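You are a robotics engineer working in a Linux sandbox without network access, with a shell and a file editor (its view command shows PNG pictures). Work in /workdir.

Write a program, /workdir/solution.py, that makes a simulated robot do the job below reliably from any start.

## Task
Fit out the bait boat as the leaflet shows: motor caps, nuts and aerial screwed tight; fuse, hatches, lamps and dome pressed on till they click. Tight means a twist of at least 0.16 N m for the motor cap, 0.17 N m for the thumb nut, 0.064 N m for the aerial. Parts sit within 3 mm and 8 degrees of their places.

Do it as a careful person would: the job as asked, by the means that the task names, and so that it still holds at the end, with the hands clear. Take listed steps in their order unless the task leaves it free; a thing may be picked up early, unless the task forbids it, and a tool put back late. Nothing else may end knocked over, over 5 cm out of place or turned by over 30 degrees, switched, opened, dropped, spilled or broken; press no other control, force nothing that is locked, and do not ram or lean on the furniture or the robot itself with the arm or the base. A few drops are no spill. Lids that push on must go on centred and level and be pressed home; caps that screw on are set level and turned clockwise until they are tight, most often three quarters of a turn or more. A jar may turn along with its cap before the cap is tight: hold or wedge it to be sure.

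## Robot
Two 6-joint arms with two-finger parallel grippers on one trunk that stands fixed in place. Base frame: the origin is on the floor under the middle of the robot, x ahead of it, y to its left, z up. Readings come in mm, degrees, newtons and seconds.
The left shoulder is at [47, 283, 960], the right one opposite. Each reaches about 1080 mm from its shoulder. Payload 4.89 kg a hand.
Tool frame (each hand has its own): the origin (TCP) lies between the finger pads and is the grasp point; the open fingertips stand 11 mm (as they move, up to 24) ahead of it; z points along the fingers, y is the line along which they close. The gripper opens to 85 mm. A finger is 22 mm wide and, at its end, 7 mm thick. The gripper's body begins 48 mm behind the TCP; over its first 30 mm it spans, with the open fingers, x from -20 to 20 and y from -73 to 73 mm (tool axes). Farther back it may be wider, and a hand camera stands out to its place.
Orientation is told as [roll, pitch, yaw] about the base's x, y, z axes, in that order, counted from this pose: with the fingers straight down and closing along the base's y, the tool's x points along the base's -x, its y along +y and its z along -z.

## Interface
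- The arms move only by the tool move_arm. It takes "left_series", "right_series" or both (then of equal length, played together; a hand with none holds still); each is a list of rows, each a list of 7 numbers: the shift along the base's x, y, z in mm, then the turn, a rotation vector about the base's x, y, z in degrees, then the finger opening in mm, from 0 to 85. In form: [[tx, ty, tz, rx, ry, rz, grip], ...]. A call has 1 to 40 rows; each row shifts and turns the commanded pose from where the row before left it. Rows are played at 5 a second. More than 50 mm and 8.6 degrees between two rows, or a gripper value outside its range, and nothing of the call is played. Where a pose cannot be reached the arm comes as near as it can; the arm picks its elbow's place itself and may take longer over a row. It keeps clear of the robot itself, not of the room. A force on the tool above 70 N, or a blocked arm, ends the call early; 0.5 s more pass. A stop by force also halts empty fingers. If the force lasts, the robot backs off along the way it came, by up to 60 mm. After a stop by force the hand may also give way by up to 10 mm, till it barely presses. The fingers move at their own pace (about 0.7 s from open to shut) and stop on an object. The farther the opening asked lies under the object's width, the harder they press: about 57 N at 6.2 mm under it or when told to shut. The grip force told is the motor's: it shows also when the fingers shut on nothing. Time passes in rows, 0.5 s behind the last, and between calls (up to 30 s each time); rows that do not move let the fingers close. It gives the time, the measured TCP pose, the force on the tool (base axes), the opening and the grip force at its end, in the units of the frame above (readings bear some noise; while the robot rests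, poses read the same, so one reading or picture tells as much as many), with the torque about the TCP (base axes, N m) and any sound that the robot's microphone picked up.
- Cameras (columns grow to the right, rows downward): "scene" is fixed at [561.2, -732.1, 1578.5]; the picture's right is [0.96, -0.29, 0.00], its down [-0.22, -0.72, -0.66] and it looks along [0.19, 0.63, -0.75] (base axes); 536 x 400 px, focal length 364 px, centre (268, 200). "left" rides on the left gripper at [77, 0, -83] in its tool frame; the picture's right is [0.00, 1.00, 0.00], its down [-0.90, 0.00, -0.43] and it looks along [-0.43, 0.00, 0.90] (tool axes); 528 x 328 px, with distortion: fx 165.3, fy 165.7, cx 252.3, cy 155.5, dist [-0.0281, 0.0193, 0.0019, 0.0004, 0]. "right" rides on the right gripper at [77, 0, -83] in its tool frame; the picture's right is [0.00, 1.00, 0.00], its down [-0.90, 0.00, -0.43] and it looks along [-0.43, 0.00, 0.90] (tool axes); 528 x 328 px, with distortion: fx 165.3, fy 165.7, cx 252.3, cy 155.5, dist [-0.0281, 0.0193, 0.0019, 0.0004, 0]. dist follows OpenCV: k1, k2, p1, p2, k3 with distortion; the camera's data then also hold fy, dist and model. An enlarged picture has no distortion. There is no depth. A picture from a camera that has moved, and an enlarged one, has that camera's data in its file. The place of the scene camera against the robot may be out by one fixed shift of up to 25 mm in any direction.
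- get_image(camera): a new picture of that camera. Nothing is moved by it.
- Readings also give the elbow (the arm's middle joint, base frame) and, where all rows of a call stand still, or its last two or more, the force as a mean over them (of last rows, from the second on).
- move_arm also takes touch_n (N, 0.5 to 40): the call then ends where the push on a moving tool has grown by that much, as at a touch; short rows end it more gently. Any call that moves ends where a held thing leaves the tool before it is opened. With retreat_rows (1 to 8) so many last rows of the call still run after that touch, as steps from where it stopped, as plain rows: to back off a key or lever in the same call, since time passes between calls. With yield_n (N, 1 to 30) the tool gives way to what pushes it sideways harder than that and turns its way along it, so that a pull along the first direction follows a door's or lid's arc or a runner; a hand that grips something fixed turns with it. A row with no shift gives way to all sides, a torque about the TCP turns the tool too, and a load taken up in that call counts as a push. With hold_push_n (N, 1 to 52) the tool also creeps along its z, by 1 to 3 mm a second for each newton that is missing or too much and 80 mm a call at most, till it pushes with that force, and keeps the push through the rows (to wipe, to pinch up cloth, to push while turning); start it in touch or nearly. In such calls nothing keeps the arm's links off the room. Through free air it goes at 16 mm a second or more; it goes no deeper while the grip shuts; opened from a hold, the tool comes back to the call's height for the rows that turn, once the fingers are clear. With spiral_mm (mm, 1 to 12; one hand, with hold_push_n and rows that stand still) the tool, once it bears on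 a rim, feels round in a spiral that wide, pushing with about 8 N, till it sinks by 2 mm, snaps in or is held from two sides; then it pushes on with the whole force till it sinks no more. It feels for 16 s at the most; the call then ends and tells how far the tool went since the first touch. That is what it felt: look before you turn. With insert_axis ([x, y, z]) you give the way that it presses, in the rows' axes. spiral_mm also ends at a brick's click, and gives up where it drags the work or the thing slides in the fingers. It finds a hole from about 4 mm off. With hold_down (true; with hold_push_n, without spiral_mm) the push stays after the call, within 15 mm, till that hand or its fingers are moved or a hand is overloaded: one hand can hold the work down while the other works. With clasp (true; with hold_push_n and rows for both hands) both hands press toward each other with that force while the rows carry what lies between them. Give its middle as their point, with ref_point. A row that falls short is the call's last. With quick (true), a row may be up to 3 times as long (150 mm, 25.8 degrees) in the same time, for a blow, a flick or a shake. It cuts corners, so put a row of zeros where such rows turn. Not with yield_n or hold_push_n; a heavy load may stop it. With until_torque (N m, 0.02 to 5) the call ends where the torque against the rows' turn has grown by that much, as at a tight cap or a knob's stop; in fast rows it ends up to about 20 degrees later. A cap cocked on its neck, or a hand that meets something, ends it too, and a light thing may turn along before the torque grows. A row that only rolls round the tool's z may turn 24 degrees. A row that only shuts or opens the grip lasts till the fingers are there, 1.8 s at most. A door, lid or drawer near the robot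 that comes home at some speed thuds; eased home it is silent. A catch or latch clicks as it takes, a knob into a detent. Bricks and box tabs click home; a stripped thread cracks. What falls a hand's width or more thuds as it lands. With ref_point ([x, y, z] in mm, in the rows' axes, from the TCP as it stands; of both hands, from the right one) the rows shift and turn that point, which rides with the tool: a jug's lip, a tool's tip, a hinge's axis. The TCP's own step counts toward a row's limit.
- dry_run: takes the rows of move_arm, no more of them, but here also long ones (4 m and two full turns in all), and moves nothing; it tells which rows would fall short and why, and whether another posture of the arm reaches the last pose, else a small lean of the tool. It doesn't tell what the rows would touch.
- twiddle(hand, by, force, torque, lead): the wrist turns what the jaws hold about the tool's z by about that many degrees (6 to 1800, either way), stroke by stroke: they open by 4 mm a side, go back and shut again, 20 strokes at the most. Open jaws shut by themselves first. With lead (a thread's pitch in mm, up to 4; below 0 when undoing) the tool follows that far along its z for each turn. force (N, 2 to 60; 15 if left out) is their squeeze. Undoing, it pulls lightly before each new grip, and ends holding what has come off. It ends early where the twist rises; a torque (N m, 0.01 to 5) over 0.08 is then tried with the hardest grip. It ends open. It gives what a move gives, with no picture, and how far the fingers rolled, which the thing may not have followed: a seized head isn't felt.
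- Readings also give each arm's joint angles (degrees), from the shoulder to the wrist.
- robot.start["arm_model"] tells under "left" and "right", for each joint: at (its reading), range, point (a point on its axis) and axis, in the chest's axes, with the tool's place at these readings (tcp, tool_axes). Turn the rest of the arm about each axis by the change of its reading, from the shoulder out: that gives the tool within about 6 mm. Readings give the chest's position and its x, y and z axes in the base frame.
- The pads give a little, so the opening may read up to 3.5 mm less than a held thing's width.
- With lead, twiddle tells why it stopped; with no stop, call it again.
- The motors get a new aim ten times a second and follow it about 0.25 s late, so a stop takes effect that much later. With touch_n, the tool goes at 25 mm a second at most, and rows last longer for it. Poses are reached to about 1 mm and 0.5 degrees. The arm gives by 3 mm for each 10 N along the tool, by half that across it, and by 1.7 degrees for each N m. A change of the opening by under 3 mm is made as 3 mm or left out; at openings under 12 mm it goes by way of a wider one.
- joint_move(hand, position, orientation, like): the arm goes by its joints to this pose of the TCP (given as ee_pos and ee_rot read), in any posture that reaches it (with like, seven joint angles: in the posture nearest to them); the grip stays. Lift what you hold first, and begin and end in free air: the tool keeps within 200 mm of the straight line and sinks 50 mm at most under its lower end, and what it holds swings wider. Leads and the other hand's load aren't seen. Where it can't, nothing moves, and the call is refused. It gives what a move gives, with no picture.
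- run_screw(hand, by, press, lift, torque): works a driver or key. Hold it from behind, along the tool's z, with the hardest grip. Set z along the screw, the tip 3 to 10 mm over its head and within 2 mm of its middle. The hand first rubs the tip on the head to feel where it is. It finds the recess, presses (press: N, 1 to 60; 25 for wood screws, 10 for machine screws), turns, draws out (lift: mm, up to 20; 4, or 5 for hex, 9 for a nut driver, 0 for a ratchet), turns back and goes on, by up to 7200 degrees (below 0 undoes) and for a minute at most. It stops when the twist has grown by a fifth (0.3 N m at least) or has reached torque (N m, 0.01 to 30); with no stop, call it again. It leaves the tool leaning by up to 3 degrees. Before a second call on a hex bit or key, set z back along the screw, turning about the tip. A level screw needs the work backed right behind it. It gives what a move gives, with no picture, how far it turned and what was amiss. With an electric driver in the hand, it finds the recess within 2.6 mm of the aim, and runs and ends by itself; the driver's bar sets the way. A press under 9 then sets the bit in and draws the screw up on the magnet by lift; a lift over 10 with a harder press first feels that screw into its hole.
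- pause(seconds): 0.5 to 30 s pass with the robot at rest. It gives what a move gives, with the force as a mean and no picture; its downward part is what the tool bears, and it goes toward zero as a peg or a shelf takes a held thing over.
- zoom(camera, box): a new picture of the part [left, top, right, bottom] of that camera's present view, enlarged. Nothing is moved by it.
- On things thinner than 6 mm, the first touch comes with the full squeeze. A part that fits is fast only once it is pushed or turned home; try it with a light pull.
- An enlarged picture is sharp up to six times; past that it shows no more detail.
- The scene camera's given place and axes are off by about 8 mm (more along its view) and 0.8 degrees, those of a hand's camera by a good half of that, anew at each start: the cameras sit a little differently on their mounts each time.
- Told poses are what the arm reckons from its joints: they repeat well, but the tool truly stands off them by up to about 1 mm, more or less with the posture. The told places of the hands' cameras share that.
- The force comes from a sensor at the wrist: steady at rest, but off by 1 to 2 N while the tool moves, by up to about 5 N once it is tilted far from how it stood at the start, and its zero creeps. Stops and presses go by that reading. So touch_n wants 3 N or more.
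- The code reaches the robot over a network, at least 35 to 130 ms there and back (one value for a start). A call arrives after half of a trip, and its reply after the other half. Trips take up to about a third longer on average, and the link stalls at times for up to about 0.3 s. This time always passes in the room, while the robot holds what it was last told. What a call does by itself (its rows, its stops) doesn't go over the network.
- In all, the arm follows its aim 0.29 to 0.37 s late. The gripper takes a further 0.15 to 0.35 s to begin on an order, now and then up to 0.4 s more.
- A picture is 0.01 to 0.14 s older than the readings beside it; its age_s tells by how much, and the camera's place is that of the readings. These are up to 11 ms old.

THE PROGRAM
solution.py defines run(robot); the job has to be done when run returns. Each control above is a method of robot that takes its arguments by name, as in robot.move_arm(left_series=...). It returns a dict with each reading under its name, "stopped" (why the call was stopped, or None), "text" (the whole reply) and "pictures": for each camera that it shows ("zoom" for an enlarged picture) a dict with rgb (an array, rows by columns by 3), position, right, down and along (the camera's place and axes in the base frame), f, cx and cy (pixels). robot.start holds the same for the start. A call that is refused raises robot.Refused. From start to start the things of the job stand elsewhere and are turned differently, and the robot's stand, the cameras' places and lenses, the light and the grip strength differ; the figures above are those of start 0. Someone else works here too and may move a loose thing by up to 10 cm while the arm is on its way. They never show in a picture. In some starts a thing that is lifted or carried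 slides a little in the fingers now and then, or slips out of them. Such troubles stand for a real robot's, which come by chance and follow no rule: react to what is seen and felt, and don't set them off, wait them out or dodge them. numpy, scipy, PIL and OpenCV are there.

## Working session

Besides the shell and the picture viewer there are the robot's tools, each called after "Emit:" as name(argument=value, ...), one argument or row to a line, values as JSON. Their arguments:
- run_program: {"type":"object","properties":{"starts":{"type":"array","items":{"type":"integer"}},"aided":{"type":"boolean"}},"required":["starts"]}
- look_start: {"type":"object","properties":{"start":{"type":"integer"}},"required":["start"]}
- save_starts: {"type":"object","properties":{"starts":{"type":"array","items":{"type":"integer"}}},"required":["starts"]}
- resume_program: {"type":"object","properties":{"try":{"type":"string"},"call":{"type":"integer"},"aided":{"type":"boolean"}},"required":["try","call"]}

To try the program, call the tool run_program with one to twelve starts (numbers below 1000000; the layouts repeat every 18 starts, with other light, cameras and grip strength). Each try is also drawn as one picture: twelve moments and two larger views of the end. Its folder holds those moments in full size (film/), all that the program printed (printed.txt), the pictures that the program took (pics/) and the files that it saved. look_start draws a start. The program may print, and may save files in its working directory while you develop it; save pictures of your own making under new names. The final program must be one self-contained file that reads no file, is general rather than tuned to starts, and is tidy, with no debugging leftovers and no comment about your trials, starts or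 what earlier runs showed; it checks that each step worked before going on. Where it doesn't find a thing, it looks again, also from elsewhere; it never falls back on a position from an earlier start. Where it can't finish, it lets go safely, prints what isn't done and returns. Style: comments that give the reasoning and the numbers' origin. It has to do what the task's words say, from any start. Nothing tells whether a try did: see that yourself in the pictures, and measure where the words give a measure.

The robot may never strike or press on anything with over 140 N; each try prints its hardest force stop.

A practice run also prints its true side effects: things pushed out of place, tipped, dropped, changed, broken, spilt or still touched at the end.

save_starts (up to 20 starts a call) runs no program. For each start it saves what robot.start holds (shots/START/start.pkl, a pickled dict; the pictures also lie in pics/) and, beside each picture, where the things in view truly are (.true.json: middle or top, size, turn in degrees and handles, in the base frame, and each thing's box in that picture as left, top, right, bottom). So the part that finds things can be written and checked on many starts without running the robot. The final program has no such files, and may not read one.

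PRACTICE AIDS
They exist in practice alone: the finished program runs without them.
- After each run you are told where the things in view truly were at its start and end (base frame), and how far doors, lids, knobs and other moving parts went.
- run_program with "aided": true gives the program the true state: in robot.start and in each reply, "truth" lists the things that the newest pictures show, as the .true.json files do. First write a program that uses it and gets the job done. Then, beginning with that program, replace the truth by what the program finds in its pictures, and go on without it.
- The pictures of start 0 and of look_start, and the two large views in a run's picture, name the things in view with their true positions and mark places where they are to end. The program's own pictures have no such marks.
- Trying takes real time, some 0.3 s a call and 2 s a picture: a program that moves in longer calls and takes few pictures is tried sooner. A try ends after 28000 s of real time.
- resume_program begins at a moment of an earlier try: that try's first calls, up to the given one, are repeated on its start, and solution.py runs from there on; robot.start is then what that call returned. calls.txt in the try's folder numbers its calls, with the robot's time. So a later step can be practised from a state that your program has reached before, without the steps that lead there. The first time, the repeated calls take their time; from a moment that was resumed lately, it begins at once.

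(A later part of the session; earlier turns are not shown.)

```bash
cd /workdir && cat src/f_hand.py src/c_things.py
```

```text
# ----------------------------------------------------------------------------------------------
# One arm with its gripper and camera.
# ----------------------------------------------------------------------------------------------
FOCAL, CENTRE, FRAME = 165.0, np.array([252.0, 155.0]), np.array([528, 328])  # of the hand cameras
AHEAD = (102, 0, 402, 186)  # the part of their view that the fingers leave free
AT_PADS = (150, 140, 370, 277)
WIDE = (52, 0, 452, 248)


class Trouble(Exception):
    """A step went wrong; it is begun again from a new look."""


class Impasse(Exception):
    """The job can't go on."""


class Hand:
    def __init__(self, robot, name):
        self.robot, self.name = robot, name
        self.reply = robot.start
        self.aim = self.pose  # the commanded pose, which rows count from
        self.asked = min(self.opening, 85.0)
        self.mount = np.eye(4)  # from the told pose of the camera to its true one
        self.wood = None
        self.load, self.width = None, None  # the kind in the fingers, and their opening
        self.taken, self.held = None, None  # its pose in the tool's frame as it was taken, and as last seen
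        self.clicked = False
        self.park = pose(PARK * (1, SIDE[name], 1)) @ FINGERS_DOWN

    def reading(self, name):
        return np.array(self.reply[f"{self.name}_{name}"], float)

    @property
    def pose(self):
        roll, pitch, yaw = self.reading("ee_rot")
        return pose(self.reading("ee_pos")) @ rz(yaw) @ ry(pitch) @ rx(roll) @ FINGERS_DOWN

    @property
    def opening(self):
        return float(self.reading("grip_width"))

    @property
    def points(self):
        load = [apply(self.held, self.load.skin)] if self.load else []
        return np.vstack([*hand_points(round(self.opening)), *load])

    def height_over(self, tool):
        return self.pose[2, 3] - tool[2, 3]

    def call(self, control, **arguments):
        try:
            return getattr(self.robot, control)(**arguments)
        except self.robot.Refused as refusal:
            raise Trouble(f"{control} was refused ({refusal})") from refusal

    def act(self, control, **arguments):
        self.reply = reply = self.call(control, **arguments)
        self.remarks = [ln for ln in reply["text"].splitlines() if not ln.startswith(("time", "left_", "right_", "chest", "left joints", "right joints"))]  #D
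        dev_clock(reply)  #D
        sounds = " ".join(line for line in reply["text"].splitlines() if line.startswith("heard"))
        if sounds: note("   ", sounds)  #D
        self.clicked |= "snap" in sounds or "click" in sounds

    def check_load(self):
        if self.load and ("left the tool" in (self.reply["stopped"] or "") or self.opening < self.width - 4.5):
            name, self.load = self.load.name, None
            raise Trouble(f"the {name} slipped out of the fingers")

    def play(self, poses, grips=None, **options):
        """Go through these poses.  Returns whether the last one was reached."""
        for k in range(0, len(poses), 40):
            part = list(poses[k:k + 40])
            rows = [[*map(float, B[:3, 3] - A[:3, 3]), *map(float, turn_between(A, B)), float(grip)]
                    for A, B, grip in zip([self.aim] + part, part, grips or [self.asked] * 40)]
            self.act("move_arm", **{self.name + "_series": rows}, **options)
            cut_short = bool(self.reply["stopped"]) or "out of reach" in self.reply["text"]
            # A stop or a push leaves the commanded pose elsewhere; count from where the tool is.
            astray = np.linalg.norm((self.pose - part[-1])[:3, 3]) > 2
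            self.aim = self.pose if cut_short or astray or "hold_push_n" in options else part[-1]
            self.check_load()
            if cut_short:
                return False
        return True

    def line(self, A, B, stride=42.0, swing=8.0):
        """Poses from A to B, about stride mm and swing degrees apart, drawn in where the arm is too short."""
        rolls = Posture(self.name, np.array([A, B])).roll
        turn = abs(rolls[1] - rolls[0]) + np.degrees(np.arccos(min(A[:3, 2] @ B[:3, 2], 1)))
        steps = int(max(np.linalg.norm(B[:3, 3] - A[:3, 3]) / stride, turn / swing)) + 1
        for more in range(60):
            poses = list(drawn_in(self.name, np.array([A, *blend(self.name, A, B, steps + more)])))
            if all(np.linalg.norm(turn_between(P, Q)) < 1.05 * swing and np.linalg.norm((Q - P)[:3, 3]) < stride + 3
                   for P, Q in zip(poses, poses[1:])):
                break
        return poses[1:]

    def go(self, goal, stride=42.0, **options):
        return self.play(self.line(self.aim, goal, stride), **options)

    def rise(self, by):
        return self.go(shifted(self.aim, by * UP))

    def feel_down(self, goal, start, end, touch):
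        """Come down the vertical through the goal, from start to end mm over it, till a touch.

        The arm keeps its small offset from the commanded pose on such a way, so counting from
        the measured pose takes that offset out.  Returns whether it touched.
        """
        self.aim = self.pose
        heights = np.linspace(start, end, int((start - end) / 3.5) + 2)
        down = drawn_in(self.name, np.array([shifted(goal, z * UP) for z in heights[1:]]), spare=2)
        return not self.play([*self.line(self.aim, shifted(goal, start * UP), 5), *down], touch_n=touch)

    def push(self, force, **options):
        """Press straight down with that force.  The arm gives twice as much along the tool as across it,
        so a leaning tool is driven partly along itself."""
        along = self.pose[:3, 2]
        axis = unit(along * -along[2] - UP)
        self.play([self.aim] * 6, hold_push_n=force, insert_axis=list(map(float, axis)), **options)

    def press_till_click(self, forces):
        """Press harder and harder till there is a click, then ease off gently."""
        for force in forces:
            if not self.clicked:
                self.push(force)
                note("pushed", force, self.pose[:3, 3], self.reading("force"), self.reply["stopped"])  #D
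        self.push(2)
        note("eased", self.pose[:3, 3], self.reading("force"))  #D

    @staticmethod
    def rolls(start, by):
        """Rows that only roll round the tool's z, which may be 24 degrees long."""
        steps = int(abs(by) / 23) + 1
        return [start @ rz(by * k / steps) for k in range(1, steps + 1)]

    def rolled_from(self, start):
        return heading((inv(start) @ self.aim)[:3, 0])

    def roll_back(self, start, width, shut):
        """Open by 4 mm a side and roll back to the start.  If asked, shut there with about 25 N and bear
        down with 2 N, so that the thread's first turn catches."""
        angle = self.rolled_from(start)
        way = [self.aim, start @ rz(angle), *self.rolls(start @ rz(angle), -angle)]
        grips = [width + 8] * len(way) + [width - 2] * 2 * shut
        self.asked = grips[-1]
        if not self.play(way + [start, shifted(start, -0.7 * UP)] * shut, grips):
            raise Trouble("the fingers met something between two strokes")

    def tighten(self, stroke, torque, lead):
        """A slow stroke on what stands between the open fingers.  Returns whether the twist rose to the torque."""
        self.act("twiddle", hand=self.name, by=stroke, force=25, torque=torque, lead=lead)
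        self.aim, self.asked = self.pose, min(self.opening, 85.0)
        note("twiddle", self.pose[:3, 3], self.reading("force"), self.reading("torque"), self.remarks)  #D
        return "rose to the torque" in (self.reply["stopped"] or "")

    def grip(self, opening):
        self.asked = float(np.clip(opening, 0, 85))
        self.play([self.aim])

    def box_round(self, points, margin=14):
        """The part of the camera's view that holds these points."""
        seen = apply(inv(self.pose @ CAMERA_IN_TOOL @ self.mount), points)
        pixels = CENTRE + FOCAL * seen[:, :2] / np.maximum(seen[:, 2:], 20)
        size = FRAME * np.clip(((np.ptp(pixels, axis=0) + 2 * margin) / FRAME).max(), 1 / 6, 0.8)
        corner = np.clip((pixels.min(0) + pixels.max(0) - size) / 2, 0, FRAME - size)
        return (*corner, *(corner + size))

    def picture(self, box):
        reply = self.call("zoom", camera=self.name, box=[int(round(b)) for b in box])
        self.truth = reply.get("truth")  #D
        data = reply["pictures"]["zoom"]
        view = View(data["rgb"].astype(np.float32), None, data["f"], np.array([data["cx"], data["cy"]]) - 0.5)
        view.told = pose(data["position"])
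        view.told[:3, :3] = Rotation.from_matrix(np.c_[data["right"], data["down"], data["along"]]).as_matrix()
        view.tool, view.opening = self.pose, round(self.opening, 1)
        wood = wood_colour(view.rgb)
        view.wood = self.wood = self.wood if wood is None else wood
        self.place_camera(view)
        keep(self, view)  #D
        return view

    def place_camera(self, view):
        view.camera = view.told @ self.mount
        tool = inv(view.camera) @ view.tool
        view.in_the_way = [(fingers_as_seen(view.opening), tool)]
        if self.load:
            view.in_the_way.append((self.load.solids, tool @ self.held))


# ----------------------------------------------------------------------------------------------
# The kit.  Sizes were measured by laying these outlines over close pictures.  A part's frame has
# z up when it is fitted; the hull's lies on the deck over the hopper well, x to the bow, y to port.
# ----------------------------------------------------------------------------------------------
UPRIGHT, ON_END, ON_SIDE, UPSIDE_DOWN = np.eye(4), ry(90), rx(90), rx(180)
ANY_FACE = (UPRIGHT, ON_SIDE, ON_END, UPSIDE_DOWN)
ANY_END = (UPRIGHT, ON_END, UPSIDE_DOWN)


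class Kind:
    """A kind of thing.

    rests:   the ways in which it can lie on a level top, the way it is laid out first
    pinches: (axis, middle, size) of each box whose faces across that axis the pads can take
    floor:   the lowest level, in its frame, that the pads may reach when it is fitted
    clicks, tight: whether it is pressed on, or the twist (N m) to which it is screwed
    proud:   how far over its home it rests before that; lead: its thread's pitch
    """

    def __init__(self, name, colour, solids, count=1, rests=(UPRIGHT,), pinches=(), floor=0.0,
                 is_round=False, clicks=False, tight=None, proud=0.0, lead=0.0):
        self.name, self.colour, self.solids, self.count = name, colour, solids, count
        self.rests, self.pinches, self.floor = rests, pinches, floor
        self.is_round, self.clicks, self.tight, self.proud, self.lead = is_round, clicks, tight, proud, lead
        self.points = np.vstack([solid.points for solid in solids])
        self.size = np.ptp(self.points, axis=0)
        self.middle = self.points.min(0) + self.size / 2
        self.top = np.array([self.size[0] / 2 if solids[0].hollow else 0, 0, self.points[:, 2].max()])  # to press on
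        self.skin = skin(solids, max(6.0, self.size.max() / 25))
        self.spins = np.array([rz(a) for a in range(0, 360, 15 if is_round else 180)])  # all look alike

    def resting(self, rest, at, level, turn=0.0):
        """Its pose when it lies in that way on that level, with its middle over the point at."""
        T = rz(turn) @ rest
        return shifted(T, [*(at[:2] - apply(T, self.middle)[:2]), level - apply(T, self.points)[:, 2].min()])

    def turns(self, rest):
        """The turns about the vertical that look different when it lies in that way."""
        upright = abs(rest[2, 2]) > 0.9
        if upright and self.is_round:
            return [0]
        step = np.clip(700 / self.size.max(), 4, 18)  # its ends move by 6 mm
        return np.arange(0, 180 if upright else 360, step)


class Thing:
    def __init__(self, kind, where):
        self.kind, self.pose = kind, where
        self.seat = None  # its pose on the hull, once it is there
        self.fast = False  # whether it has clicked there, or is screwed tight
        self.turned = 0.0  # how far it has been screwed since it was set on

    @property
    def middle(self):
        return apply(self.pose, self.kind.middle)


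def flats(size, axes):
    return [("xyz".index(axis), (0, 0, size[2] / 2), size) for axis in axes]


def waist(diameter, low, high):
    """A cylinder touches the pads along a line; a strip of 6 mm stands for it."""
    return [(1, (0, 0, (low + high) / 2), (6, diameter, high - low))]


def ring(outer, inner, z, colour, ground, at=(0, 0)):
    return [lathe([(outer, z)], colour, at), lathe([(inner, z + 0.01)], ground, at)]


def lid(length, width, height, colour, rounding):
    """A rounded box with the crease round its top, which is easily taken for the outline if left out."""
    inset = 0.29 * rounding
    return [block(length, width, 0, height, colour, rounding=rounding),
            block(length - 2 * inset, width - 2 * inset, height - inset, height - inset, colour)]


def moved(T, solid):
    return Solid(apply(T, solid.points), solid.colour, solid.outline)


def lamp(colour):
    solids = [lathe([(10.75, 0), (10.75, 10.8)], "black"),
              lathe([(10.6, 10.8), (10.6, 22.2), (9.1, 26.3), (5.6, 27.8)], colour)]
    return Kind(colour + " lamp", colour, solids, 1, (ON_END, UPRIGHT), waist(21.3, 0, 22), 2.5,
                is_round=True, clicks=True, proud=1.5)


def handle_end(side):
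    return [block(56, 24, 0, 8, "black", at=(86 * side, 0)), lathe([(3.6, 8.01)], None, (102 * side, 0)),
            lathe([(4.7, 8), (4.7, 53)], "black", (65 * side, 0)),
            Solid([(side * (x + dx), y, z + dz) for x, z in ((65, 52), (40, 66)) for y in (-4, 4)
                   for dx, dz in ((3, 3.6), (-3, -3.6))], "black", outline=False)]


MOTOR = Kind("motor", "yellow",
             [lathe([(14, 0), (14, 14)]), lathe([(14, 14), (14, 40)], "yellow"),
              lathe([(14, 40), (14, 49)], outline=False), lathe([(14, 49), (14, 54), (13, 55)], "black"),
              lathe([(4, 55.1)], "brass")],
             2, ANY_END, waist(28, 0, 54), 43, is_round=True)
CAP = Kind("motor cap", "black",
           [lathe([(21.8, 0), (22.6, 3), (22.6, 25.5), (21.2, 29)], "black"), lathe([(21.1, 29.01)], "black")],
           2, ANY_END, waist(45.3, 0, 27), 8, is_round=True, tight=0.16, proud=4, lead=2.5)
BATTERY = Kind("battery", "blue", [block(85, 34, 0, 52, "blue", rounding=2.8), block(60, 18, 52.1, 52.1, "white")],
               2, ANY_FACE, flats((85, 34, 52), "yz"), 39)
HATCH = Kind("battery hatch", "black", lid(106.2, 54.3, 25, "black", 2.4),
             2, ANY_FACE, flats((106, 54, 25), "yz"), 5, clicks=True, proud=1.3)
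FUSE = Kind("fuse", "orange", [block(9, 29, 0, 19.5, "orange", rounding=0.7),
                               *(block(2, 8, -11.8, 0, at=(0, y)) for y in (-6.8, 6.8))],
            1, (ON_END, ON_SIDE, UPSIDE_DOWN), flats((9, 29, 19.5), "xy"), 4, clicks=True, proud=3.2)
RECEIVER = Kind("receiver", "grey", [block(26, 34, 0, 32, "grey", rounding=1)],
                1, ANY_FACE, flats((26, 34, 32), "xyz"), 19)
BOW_HATCH = Kind("bow hatch", "olive", lid(72.1, 56, 26, "olive", 2.3),
                 1, ANY_FACE, flats((72, 56, 26), "xyz"), 5, clicks=True, proud=2)
HOPPER = Kind("hopper", "grey",
              [Solid([*block(96, 51.4, 50, 56, rounding=2).points, *block(92, 47, 0, 6, rounding=2).points],
                     "grey", hollow=True), block(92, 49, 56.1, 56.1)],
              1, ANY_FACE, flats((96, 51.4, 56), "yz"), 38)
HANDLE = Kind("handle", "black", [*handle_end(1), *handle_end(-1),
                                  moved(pose((0, 0, 66), (0, 90, 0)), lathe([(9, -40), (9, 40)], "black"))],
              1, (UPRIGHT, rx(87)), [(1, (0, 0, 66), (80, 18, 6))], 54)
NUT = Kind("thumb nut", "brass", [lathe([(12.2, 0), (12.2, 11)], "brass"), lathe([(3.4, 11.01)])],
           2, (UPRIGHT, ON_END), waist(24.4, 0, 11), 2.5, is_round=True, tight=0.17, proud=5.7, lead=1)
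LAMPS = {colour: lamp(colour) for colour in ("white", "green", "red")}
AERIAL = Kind("aerial", "black",
              [lathe([(8.5, 0), (8.5, 12)], "brass"), lathe([(9, 12), (9, 25), (3.9, 29)], "black"),
               lathe([(3.9, 29), (3.9, 112)], "black"), lathe([(4.3, 112), (4.3, 121)], "black")],
              1, (UPRIGHT, ry(92.5)), waist(7.8, 30, 112), 50, is_round=True, tight=0.064, proud=3, lead=1)
DOME = Kind("dome", "cream", [lathe([(19.1, 0), (19.1, 8.3), (18.5, 13), (14.2, 18.5), (8, 20.5)], "cream")],
            1, ANY_END, waist(37.6, 0, 8.3), 1.5, is_round=True, clicks=True, proud=2.5)
BLOCK = Kind("block", "pine", [block(90, 50, 0, 16, "pine", rounding=0.5)])
# Large things first: once found, they can't be taken for smaller ones of the same colour.
KIT = [HANDLE, HATCH, HOPPER, BATTERY, BLOCK, AERIAL, BOW_HATCH, CAP, DOME, MOTOR, RECEIVER, FUSE,
       *LAMPS.values(), NUT]

DECK_HEIGHT = 92.0
DECK_EDGE = [(x, y * side) for side in (1, -1) for x, y in
             [(-190, 95), (-187, 102), (-180, 105), (125, 105), (175, 85.7), (215, 51.8), (241, 7)]]
LAMP_POSTS = {"white": (-168, 0), "green": (100, -74), "red": (100, 74)}


def hull_body():
    body = [(x * wide, y * wide ** 2, z) for x, y in DECK_EDGE for wide, z in ((1, -0.1), (1.006, -40), (0.95, -85))]
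    shaft = lathe([(13.4, 0), (13.4, 21)], outline=False)
    return [Solid(body, "olive", outline=False), Solid([(x, y, 0) for x, y in DECK_EDGE], "olive"),
            *(moved(pose((-185, y, -58), (0, -90, 0)), shaft) for y in (-50, 50))]


def deck_fittings():
    solids = [block(98, 54, 0.01, 0.01), block(27.5, 35.6, 0.01, 0.01, at=(152.1, 0)),  # wells: hopper, receiver
              block(65, 49, 0, 3.9, at=(165, 0), hollow=True),  # the bow hatch's coaming
              lathe([(8.9, 0), (8.9, 6.8), (8, 7.8)], "black", (-165, -74)),  # posts: dome, aerial
              lathe([(2.8, 0), (2.8, 8.6), (2, 9.6)], "brass", (-168, 74))]
    for colour, at in LAMP_POSTS.items():
        solids += ring(14.6, 11.3, 0.01, colour, "olive", at) + [lathe([(6, 0), (6, 8.2), (4.8, 9.7)], None, at)]
    for side in (1, -1):
        solids += [lathe([(10.65, 0), (10.65, 11), (10, 12)], "black", (102 * side, 0)),  # the handle's boss and stud
                   lathe([(2.9, 12), (2.9, 30.5), (1.9, 32)], None, (102 * side, 0)),
                   lathe([(18.55, 0), (18.55, 8.1), (17.5, 9.1)], "black", (-110, 66 * side)),  # a motor's neck
                   block(99, 47, 0, 3.8, "black", (0, 73 * side)),  # a battery's coaming
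                   block(4.4, 32, 0.01, 0.01, "orange", (184 + 3.9 * side, 0))]  # the fuse's holder
    return solids


DECK_FITTINGS = deck_fittings()
HULL = Kind("hull", "olive", hull_body() + DECK_FITTINGS)
# The leaflet is an A3 sheet on a stand that leans back by 30 degrees; its origin is under its front edge.
LEAFLET = Kind("leaflet", "white",
               [Solid([(x, y, z) for y in (-212, 212) for x, z in ((0, 0), (151, 262))], "white"),
                Solid([(x, y, z) for y in (-214, 214) for x, z in ((1, 0), (152, 262), (240, 0))], outline=False)])

# The leaflet's steps in their order: each part and where its origin ends, in the hull's frame.
STEPS = [(MOTOR, (-110, 66, -30.5)), (MOTOR, (-110, -66, -30.5)), (CAP, (-110, 66, 0.3)), (CAP, (-110, -66, 0.3)),
         (BATTERY, (0, 73, -32)), (BATTERY, (0, -73, -32)), (HATCH, (0, 73, 0)), (HATCH, (0, -73, 0)),
         (FUSE, (184, 0, 1.5)), (RECEIVER, (152.1, 0, -12)), (BOW_HATCH, (165, 0, 0)), (HOPPER, (0, 0, -34)),
         (HANDLE, (0, 0, 12)), (NUT, (-102, 0, 19.7)), (NUT, (102, 0, 19.7)),
         *((LAMPS[colour], (*at, 0)) for colour, at in LAMP_POSTS.items()),
         (AERIAL, (-168, 74, 0)), (DOME, (-165, -74, 0))]


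# ----------------------------------------------------------------------------------------------
# The gripper, in the tool's frame.
# ----------------------------------------------------------------------------------------------
CAMERA_IN_TOOL = pose((77, 0, -84)) @ ry(-25.45) @ rz(90)  # as told; the true mount is measured


@functools.lru_cache(None)
def fingers_as_seen(opening):
    """The pads as they look, a little shorter and rounder than they feel, and what is behind them."""
    tip, inner, r = fingertip(opening) - 1.65, opening / 2, 4.86
    edge = [(s * (10.94 - r + r * np.cos(a)), tip - r + r * np.sin(a))
            for s in (-1, 1) for a in np.radians([0, 22, 45, 68, 90])] + [(-10.94, tip - 37.4), (10.94, tip - 37.4)]
    solids = []
    for s in (-1, 1):
        solids += [Solid([(x, s * (inner + y), z) for x, z in edge for y in (0, 6.6)]),
                   Solid([(10.95, s * (inner + y), tip - z) for y in (1.5, 6.6) for z in (r, 37.4)]),
                   block(18, 7, tip - 42, tip - 5, at=(0, s * (inner + 10)), outline=False)]
    return solids + links(opening)


def links(opening):
    """The knuckles and the links from them to the palm."""
    tip, inner = fingertip(opening), opening / 2
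    inside = [(13, -77), (6, -70), (inner + 3, tip - 42), (inner + 15, tip - 42)]
    outside = [(inner + 10, tip - 41), (inner + 32, tip - 41), (inner + 32, tip - 55), (69, -64), (69, -90), (30, -90)]
    return [Solid([(x, s * y, z) for x in (-half, half) for y, z in shape], outline=False)
            for s in (-1, 1) for half, shape in ((19.5, inside), (14.5, outside))]


@functools.lru_cache(None)
def hand_points(opening):
    """Points on the fingers, close together, and on the rest of the hand, for finding what it would meet."""
    tip, inner = fingertip(opening), opening / 2
    fingers = [solid for s in (-1, 1) for solid in (block(22, 7, tip - 38, tip, at=(0, s * (inner + 3.5))),
                                                    block(18, 7, tip - 42, tip - 5, at=(0, s * (inner + 10))))]
    rest = [block(40, 70, -95, -63), lathe([(38, -92), (40, -170)], sides=16),
            block(35, 26, -116, -83, at=(81.5, 0)), block(40, 26, -130, -110, at=(50, 0)),  # camera and bracket
            block(22, 26, -120, -83, at=(-44, 0))]
    close, coarse = skin(fingers + links(opening), 7), skin(rest + links(opening), 11)
    return close[close[:, 2] > tip - 52], coarse[coarse[:, 2] < tip - 56]
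```

```bash
cd /workdir && cat src/a_geom.py src/b_fit.py
```

```text
"""Fits out the bait boat in the order of its leaflet.

The hand cameras survey the bench, and each part is found by its colour and its outline.  For each step a
grip is planned on a relief of the bench; a part that lies the wrong way or hemmed in is first set down
better.  The part is measured in the fingers against the hull, lowered by touch, and then pressed till it
clicks or screwed till the twist rises.  Whatever goes wrong is met with a new look and a new plan.
"""
import collections
import contextlib
import copy
import functools
import itertools

import cv2
import numpy as np
from scipy.spatial import ConvexHull
from scipy.spatial.transform import Rotation

# ----------------------------------------------------------------------------------------------
# Poses and arm geometry.  A pose is a 4 x 4 matrix; lengths are mm, angles degrees.
# ----------------------------------------------------------------------------------------------
UP = np.array([0.0, 0.0, 1.0])
SIDE = {"left": 1, "right": -1}
PARK = np.array([420.0, 480.0, 1120.0])  # where the left hand waits; mirrored for the right


def pose(at=(0, 0, 0), turn=(0, 0, 0)):
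    """The pose with this origin and this rotation vector."""
    T = np.eye(4)
    T[:3, :3] = cv2.Rodrigues(np.radians(np.asarray(turn, float)))[0]
    T[:3, 3] = at
    return T


def rx(a):
    return pose(turn=(a, 0, 0))


def ry(a):
    return pose(turn=(0, a, 0))


def rz(a):
    return pose(turn=(0, 0, a))


def inv(T):
    out = np.eye(4)
    out[:3, :3] = T[:3, :3].T
    out[:3, 3] = -T[:3, :3].T @ T[:3, 3]
    return out


def apply(T, points):
    return np.asarray(points, float) @ T[:3, :3].T + T[:3, 3]


def carried(poses, points):
    """The points at each of the poses: (poses, points, 3)."""
    return points @ poses[:, :3, :3].transpose(0, 2, 1) + poses[:, None, :3, 3]


def first(items):
    return items[0]


def shifted(T, by):
    return pose(by) @ T


def unit(v):
    return np.asarray(v, float) / np.linalg.norm(v)


def turn_between(A, B):
    """The rotation vector, in base axes, that takes A's axes to B's."""
    return np.degrees(Rotation.from_matrix(B[:3, :3] @ A[:3, :3].T).as_rotvec())


def lean(axis):
    """How far a unit vector is off the vertical."""
    return np.degrees(np.arccos(np.clip(axis[2], -1, 1)))


def heading(v):
    return np.degrees(np.arctan2(v[1], v[0]))


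FINGERS_DOWN = ry(180)  # the tool's axes at roll = pitch = yaw = 0


def fingertip(opening):
    """How far the fingertips stand ahead of the TCP: they swing on links 57 mm long."""
    return np.sqrt(57 ** 2 - (opening / 2 - 5.6) ** 2) - 32.0


class Posture:
    """Where an arm's joints are for tool poses (n, 4, 4), with the elbow up.

    The lengths are those of the arm model: a vertical first axis at (60, +-420, 960), links of
    425 and 392.2, then offsets of 133.3 sideways, 99.7 across the wrist and 242 to the TCP.
    """

    def __init__(self, hand, tools):
        side = SIDE[hand]
        foot = np.array([60, 420 * side, 960])
        along = tools[:, :3, 2]
        wrist = tools[:, :3, 3] - 242 * along - foot
        radius = np.maximum(np.hypot(wrist[:, 0], wrist[:, 1]), 134)
        swing = np.arctan2(wrist[:, 1], wrist[:, 0]) + side * np.arcsin(133.3 / radius)
        self.outward = np.c_[np.cos(swing), np.sin(swing), 0 * swing]
        sideways = np.cross(UP, self.outward)
        across = np.cross(along, sideways)
        bend = np.maximum(np.linalg.norm(across, axis=1), 1e-6)
        across = across / bend[:, None]
        forearm_end = wrist - 99.7 * across + side * 133.3 * sideways
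        stretch = np.linalg.norm(forearm_end, axis=1)
        self.spare = 425 + 392.2 - stretch
        x = tools[:, :3, 0]
        self.roll = np.degrees(np.arctan2(-(x * np.cross(across, along)).sum(1), -(x * across).sum(1)))
        to_foot = -forearm_end / stretch[:, None]
        cos = np.clip((392.2 ** 2 + stretch ** 2 - 425 ** 2) / (2 * 392.2 * stretch), -1, 1)[:, None]
        to_elbow = cos * to_foot + np.sqrt(1 - cos ** 2) * np.cross(sideways, to_foot)
        # Points along the links' axes; each housing of the wrist juts 20 mm past its joint.
        self.bones = foot + np.stack([*(wrist + d * along for d in (40, -20)), *(wrist - d * across for d in (60, 120)),
                                      *(forearm_end + side * d * sideways for d in (-88, -34, 20)),
                                      *(forearm_end + d * to_elbow for d in range(50, 301, 50))], 1)
        x, y, _ = (foot + wrist).T
        apart = np.hypot(np.maximum(x - PARK[0], 0), np.maximum(side * y + PARK[1], 0))
        # Not folded against the trunk, not near the wrist's singular pose, not at the roll's stop (175),
        # and clear of the waiting arm, which the robot keeps 130 mm from the wrist.
        self.easy = (stretch > 250) & (x > 230) & (bend > 0.4) & (np.abs(self.roll) < 170) & (apart > 180)

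    def reaches(self, spare=3.0):
        return self.easy & (self.spare >= spare)


def blend(hand, A, B, steps):
    """Poses from A to B: the TCP goes straight and the wrist rolls evenly, never past its stop."""
    t = np.arange(1, steps + 1)[:, None] / steps
    z = A[:3, 2] * (1 - t) + B[:3, 2] * t
    z /= np.linalg.norm(z, axis=1)[:, None]
    y = np.cross(z, [-1, 0, 0])
    y /= np.linalg.norm(y, axis=1)[:, None]
    poses = np.tile(np.eye(4), (steps, 1, 1))
    poses[:, :3] = np.stack([np.cross(y, z), y, z, A[:3, 3] * (1 - t) + B[:3, 3] * t], 2)
    first, last = Posture(hand, np.array([A, B])).roll
    missing = first + (last - first) * t[:, 0] - Posture(hand, poses).roll
    return poses @ np.array([rz(-a) for a in missing])


def drawn_in(hand, poses, spare=4.0):
    """The poses, each shifted level toward the shoulder as far as the arm's length demands."""
    poses = poses.copy()
    for _ in range(4):
        posture = Posture(hand, poses)
        poses[:, :3, 3] -= posture.outward * np.maximum(spare - posture.spare, 0)[:, None]
    return poses


# ----------------------------------------------------------------------------------------------
# Shapes.  Every thing is a list of convex solids, whose outlines can be laid over a picture.
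# ----------------------------------------------------------------------------------------------
class Solid:
    def __init__(self, points, colour=None, outline=True, hollow=False):
        self.points = np.asarray(points, float)
        self.colour = colour
        self.outline = outline
        self.hollow = hollow
        self.flat = np.linalg.svd(self.points - self.points.mean(0))[1][2] < 1e-6
        if not self.flat:
            self.planes = np.unique(ConvexHull(self.points).equations.round(5), axis=0)

    def hides(self, eye, points):
        """Which points are hidden from the eye by this solid, shrunk by 0.4 mm to spare its skin."""
        if self.flat or self.hollow:
            return np.zeros(len(points), bool)
        depth = points @ self.planes[:, :3].T + self.planes[:, 3] + 0.4
        rate = (eye - points) @ self.planes[:, :3].T
        t = -depth / np.where(np.abs(rate) < 1e-9, 1e-9, rate)
        enter = np.where(rate < 0, t, 0).max(1)
        leave = np.where(rate >= 0, t, 1).min(1)
        return np.maximum(enter, 0) < np.minimum(leave, 1)


def lathe(profile, colour=None, at=(0, 0), sides=36, **more):
    """A body turned about z from (radius, z) pairs; a single pair gives a flat disc."""
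    a = np.arange(sides) * 2 * np.pi / sides
    rings = [np.c_[at[0] + r * np.cos(a), at[1] + r * np.sin(a), np.full(sides, z)]
             for r, z in profile]
    return Solid(np.vstack(rings), colour, **more)


def block(length, width, low, high, colour=None, at=(0, 0), rounding=0.0, **more):
    """A box with its edges rounded; with low == high, a flat rectangle."""
    ball = [unit(d) for d in itertools.product((0, 1), repeat=3) if any(d)] if rounding else [np.zeros(3)]
    half = np.array([length, width, high - low]) / 2 - rounding
    points = [np.array(s) * (half + rounding * d)
              for s in itertools.product((-1, 1), repeat=3) for d in ball]
    return Solid(np.unique(points, axis=0) + [at[0], at[1], (low + high) / 2], colour, **more)


def skin(solids, spacing):
    """Points on the solids' surfaces, about that far apart."""
    bodies = [solid.points for solid in solids if not solid.flat]
    points = list(bodies)
    for body in bodies:
        for corners in body[ConvexHull(body).simplices]:
            n = int(2 * np.linalg.norm(corners - np.roll(corners, 1, 0), axis=1).max() / spacing) + 1
            i, j = np.triu_indices(n + 1)
            points.append(np.c_[i, j - i, n - j] @ corners / n)
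    points = np.vstack(points)
    return points[np.unique(np.round(points / spacing), axis=0, return_index=True)[1]]


class View:
    """One picture with the pose of its camera (x right, y down, z along)."""

    def __init__(self, rgb, camera, f, centre):
        self.rgb, self.camera, self.f, self.centre = rgb, camera, f, centre
        self.size = np.array(rgb.shape[1::-1])
        self.in_the_way = []  # (solids, pose in the camera's frame) of the fingers and their load

    @property
    def eye(self):
        return self.camera[:3, 3]

    def pixels(self, in_camera):
        return self.centre + self.f * in_camera[..., :2] / np.maximum(in_camera[..., 2:], 1.0)

    def project(self, points):
        return self.pixels(apply(inv(self.camera), points))

    def inside(self, pixels, margin=0):
        return ((pixels >= margin) & (pixels <= self.size - 1 - margin)).all(-1)

    def on_level(self, pixels, z):
        """Where the rays through these pixels meet the level z."""
        pixels = np.asarray(pixels, float)
        rays = np.concatenate([(pixels - self.centre) / self.f, np.ones_like(pixels[..., :1])], -1)
        rays = rays @ self.camera[:3, :3].T
        return self.camera[:3, 3] + rays * (z - self.camera[2, 3]) / np.minimum(rays[..., 2:], -1e-3)


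def before_camera(corners, near=25.0):
    """The corners, in a camera's frame, of what is left of a convex body beyond a plane just before the lens."""
    ahead, behind = corners[corners[:, 2] >= near], corners[corners[:, 2] < near]
    share = (ahead[:, None, 2:] - near) / (ahead[:, None, 2:] - behind[:, 2:])
    return np.vstack([ahead, (ahead[:, None] + share * (behind - ahead[:, None])).reshape(-1, 3)])


def outline(view, solids, in_camera, screens=(), spacing=4.0):
    """Points on the visible outlines of the solids, with their outward normals in the picture.

    in_camera is the pose of the solids in the camera's frame; screens are (solids, pose in the
    camera's frame) of other things that may stand in the way.
    """
    points, normals = [np.zeros((0, 3))], [np.zeros((0, 2))]
    for solid in solids:
        seen = before_camera(apply(in_camera, solid.points))
        if not solid.outline or len(seen) < 3:
            continue
        ring = seen[cv2.convexHull(view.pixels(seen).astype(np.float32), returnPoints=False)[:, 0]]
        onward = np.roll(ring, -1, 0)
        step = view.pixels(onward) - view.pixels(ring)
        length = np.maximum(np.linalg.norm(step, axis=1), 1e-9)
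        ends = np.cumsum(length)
        along = np.arange(spacing / 2, ends[-1], spacing)
        k = np.searchsorted(ends, along)
        behind = ((ends[k] - along) / length[k])[:, None]
        a, b = behind / ring[k, 2:], (1 - behind) / onward[k, 2:]  # even steps in the picture, not in space
        points.append((a * ring[k] + b * onward[k]) / (a + b))
        normals.append(step[k][:, ::-1] * [1, -1] / length[k][:, None])
    points, normals = np.concatenate(points), np.concatenate(normals)
    keep = view.inside(view.pixels(points), 3)
    points = apply(inv(in_camera), points)
    for group, where in [(solids, in_camera), *screens]:
        eye = inv(where)[:3, 3]
        local = apply(inv(where) @ in_camera, points)
        for solid in group:
            keep[keep] = ~solid.hides(eye, local[keep])
    return points[keep], normals[keep]


def contrast_of(change, brightness):
    """How strong a change of colour is as an edge.  Changes of hue count double, since shadows change only
    the brightness; the contrast is relative to the local brightness, so that edges in the shade count as well."""
    grey = change.mean(-1, keepdims=True)
    return np.sqrt(grey[..., 0] ** 2 + 4 * ((change - grey) ** 2).sum(-1)) / np.sqrt(brightness + 15) / 10


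def clearness(contrast):
    return np.clip((contrast - 0.04) / 0.12, 0, 1)  # the grain stays under 0.04


def nearest_edges(view, pixels, normals, reach):
    """For each point: how far out along its normal the best edge within reach lies, and how clear it is."""
    offsets = np.arange(-2 * reach - 2, 2 * reach + 3) / 2
    tangents = normals[:, ::-1] * [1, -1]
    strip = 0
    for aside in (-1.3, 0, 1.3):
        at = (pixels + aside * tangents)[:, None] + offsets[None, :, None] * normals[:, None]
        strip = strip + cv2.remap(view.rgb, at.astype(np.float32), None, cv2.INTER_LINEAR,
                                  borderMode=cv2.BORDER_REPLICATE) / 3
    offsets, contrast = offsets[2:-2], contrast_of(strip[:, 4:] - strip[:, :-4], strip.mean((1, 2))[:, None])
    middle = contrast[:, 1:-1]
    peaks = (middle >= contrast[:, :-2]) & (middle > contrast[:, 2:])
    worth = peaks * np.sqrt(middle) * np.exp(-0.5 * (offsets[1:-1] / (0.7 * reach)) ** 2)
    k, rows = worth.argmax(1) + 1, np.arange(len(pixels))
    a, b, c = contrast[rows, k - 1], contrast[rows, k], contrast[rows, k + 1]
    fine = np.clip(0.5 * (a - c) / np.minimum(a - 2 * b + c, -1e-6), -0.5, 0.5)
    return offsets[k] + fine / 2, clearness(b) * peaks.any(1)


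@functools.lru_cache(16)
def edge_maps(view):
    """How clear an edge lies near each pixel: for a loose and a strict tolerance, and 12 directions of the normal."""
    smooth = cv2.GaussianBlur(view.rgb, (0, 0), 0.8)
    across, down = (cv2.Sobel(smooth, -1, *order) / 4 for order in ((1, 0), (0, 1)))
    brightness = cv2.blur(smooth.mean(2), (7, 7))
    angles = np.radians(np.arange(0, 180, 15))
    contrast = np.array([contrast_of(np.cos(a) * across + np.sin(a) * down, brightness) for a in angles], np.float32)
    strongest, maps = contrast.max(0), []
    for a, own in zip(angles, contrast):
        step = np.round([np.sin(a), np.cos(a)]).astype(int)
        ridge = (own >= np.roll(own, step, (0, 1))) & (own >= np.roll(own, -step, (0, 1))) & (own > 0.9 * strongest)
        edges = (clearness(own) * ridge).astype(np.float32)
        maps.append([cv2.GaussianBlur(cv2.dilate(edges, np.ones((n, n))), (0, 0), n / 3) for n in (5, 3)])
    return np.array(maps).swapaxes(0, 1)


def outlines(scene, x):
    """For each item of the scene: its view, its outline's pixels and normals, and how they move with the numbers."""
    nudged = [scene(x + 0.01 * e) for e in np.eye(len(x))]
    for i, (view, solids, in_camera, screens) in enumerate(scene(x)):
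        points, normals = outline(view, solids, in_camera, screens)
        if len(points):
            pixels = view.pixels(apply(in_camera, points))
            moves = np.array([view.pixels(apply(other[i][2], points)) - pixels for other in nudged]) / 0.01
            yield view, pixels, normals, moves


def fit(scene, spread, start=0.0, reaches=(8, 5, 3, 2, 2), expected=None):
    """Adjust numbers till model outlines lie on the pictures' edges (robust Gauss-Newton).

    scene(x) gives a list of (view, solids, pose in the camera's frame, screens); spread is how far
    each number may be off what is expected, which is the start unless given.  Returns the numbers
    and the share of the outline that lies within a pixel and a half of a clear edge.
    """
    x, spread, share = np.zeros(len(spread)) + start, np.maximum(spread, 1e-3), 0.0
    expected = x if expected is None else expected
    for reach in reaches:
        found = [((moves * normals).sum(2).T, *nearest_edges(view, pixels, normals, reach))
                 for view, pixels, normals, moves in outlines(scene, x)]
        if not found:
            break
        slopes, gaps, clear = map(np.concatenate, zip(*found))
        step = np.zeros(len(x))
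        for width in np.geomspace(1.2 * reach, max(0.3 * reach, 0.8), 6):
            # Neighbouring points share their errors, so each counts as good to 2 pixels only.
            weight = clear / (1 + ((gaps - slopes @ step) / width) ** 2) ** 2 / 2.0 ** 2
            step = np.linalg.solve((slopes.T * weight) @ slopes + np.diag(spread ** -2),
                                   (slopes.T * weight) @ gaps - (x - expected) / spread ** 2)
        x = x + step
        share = float(np.mean(clear * (np.abs(gaps - slopes @ step) < 1.5)))
    return x, share


def seek(scene, spread):
    """Like fit, for numbers near zero, but it first tries thousands of them: the nearest edge may be a rib
    or a shadow, while only the true pose has edges all round."""
    spread, chance = np.array(spread, float), np.random.default_rng(0)
    expected = np.zeros(len(spread))
    parts = list(outlines(scene, expected))
    count = sum(len(pixels) for _, pixels, _, _ in parts)
    if not count:
        return expected, 0.0
    some = np.s_[::count // 400 + 1]

    def unlikely(x):
        return 0.006 * ((x / np.maximum(spread, 1e-3)) ** 2).sum(-1)

    def ranked(tries, strict):
        values = []
        for view, pixels, normals, moves in parts:
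            at = np.clip(np.round(pixels[some] + np.tensordot(tries, moves[:, some], 1)), 0, view.size - 1).astype(int)
            direction = np.round(heading(normals[some].T) / 15).astype(int) % 12
            values.append(edge_maps(view)[strict][direction, at[..., 1], at[..., 0]])
        return tries[np.argsort(unlikely(tries) - np.hstack(values).mean(1))]

    tries = chance.normal(size=(4000, len(spread))) * spread * chance.uniform(0.1, 1.6, (4000, 1))
    for strict, scatter in ((0, 0.25), (0, 0.15), (1, 0.08)):
        tries = np.repeat(ranked(tries, strict)[:40], 30, 0)
        tries += chance.normal(size=tries.shape) * spread * scatter
    found = [fit(scene, spread, x, (3, 2, 2), expected) for x in (expected, ranked(tries, 1)[0])]
    return max(found, key=lambda pair: pair[1] - unlikely(pair[0]))
```

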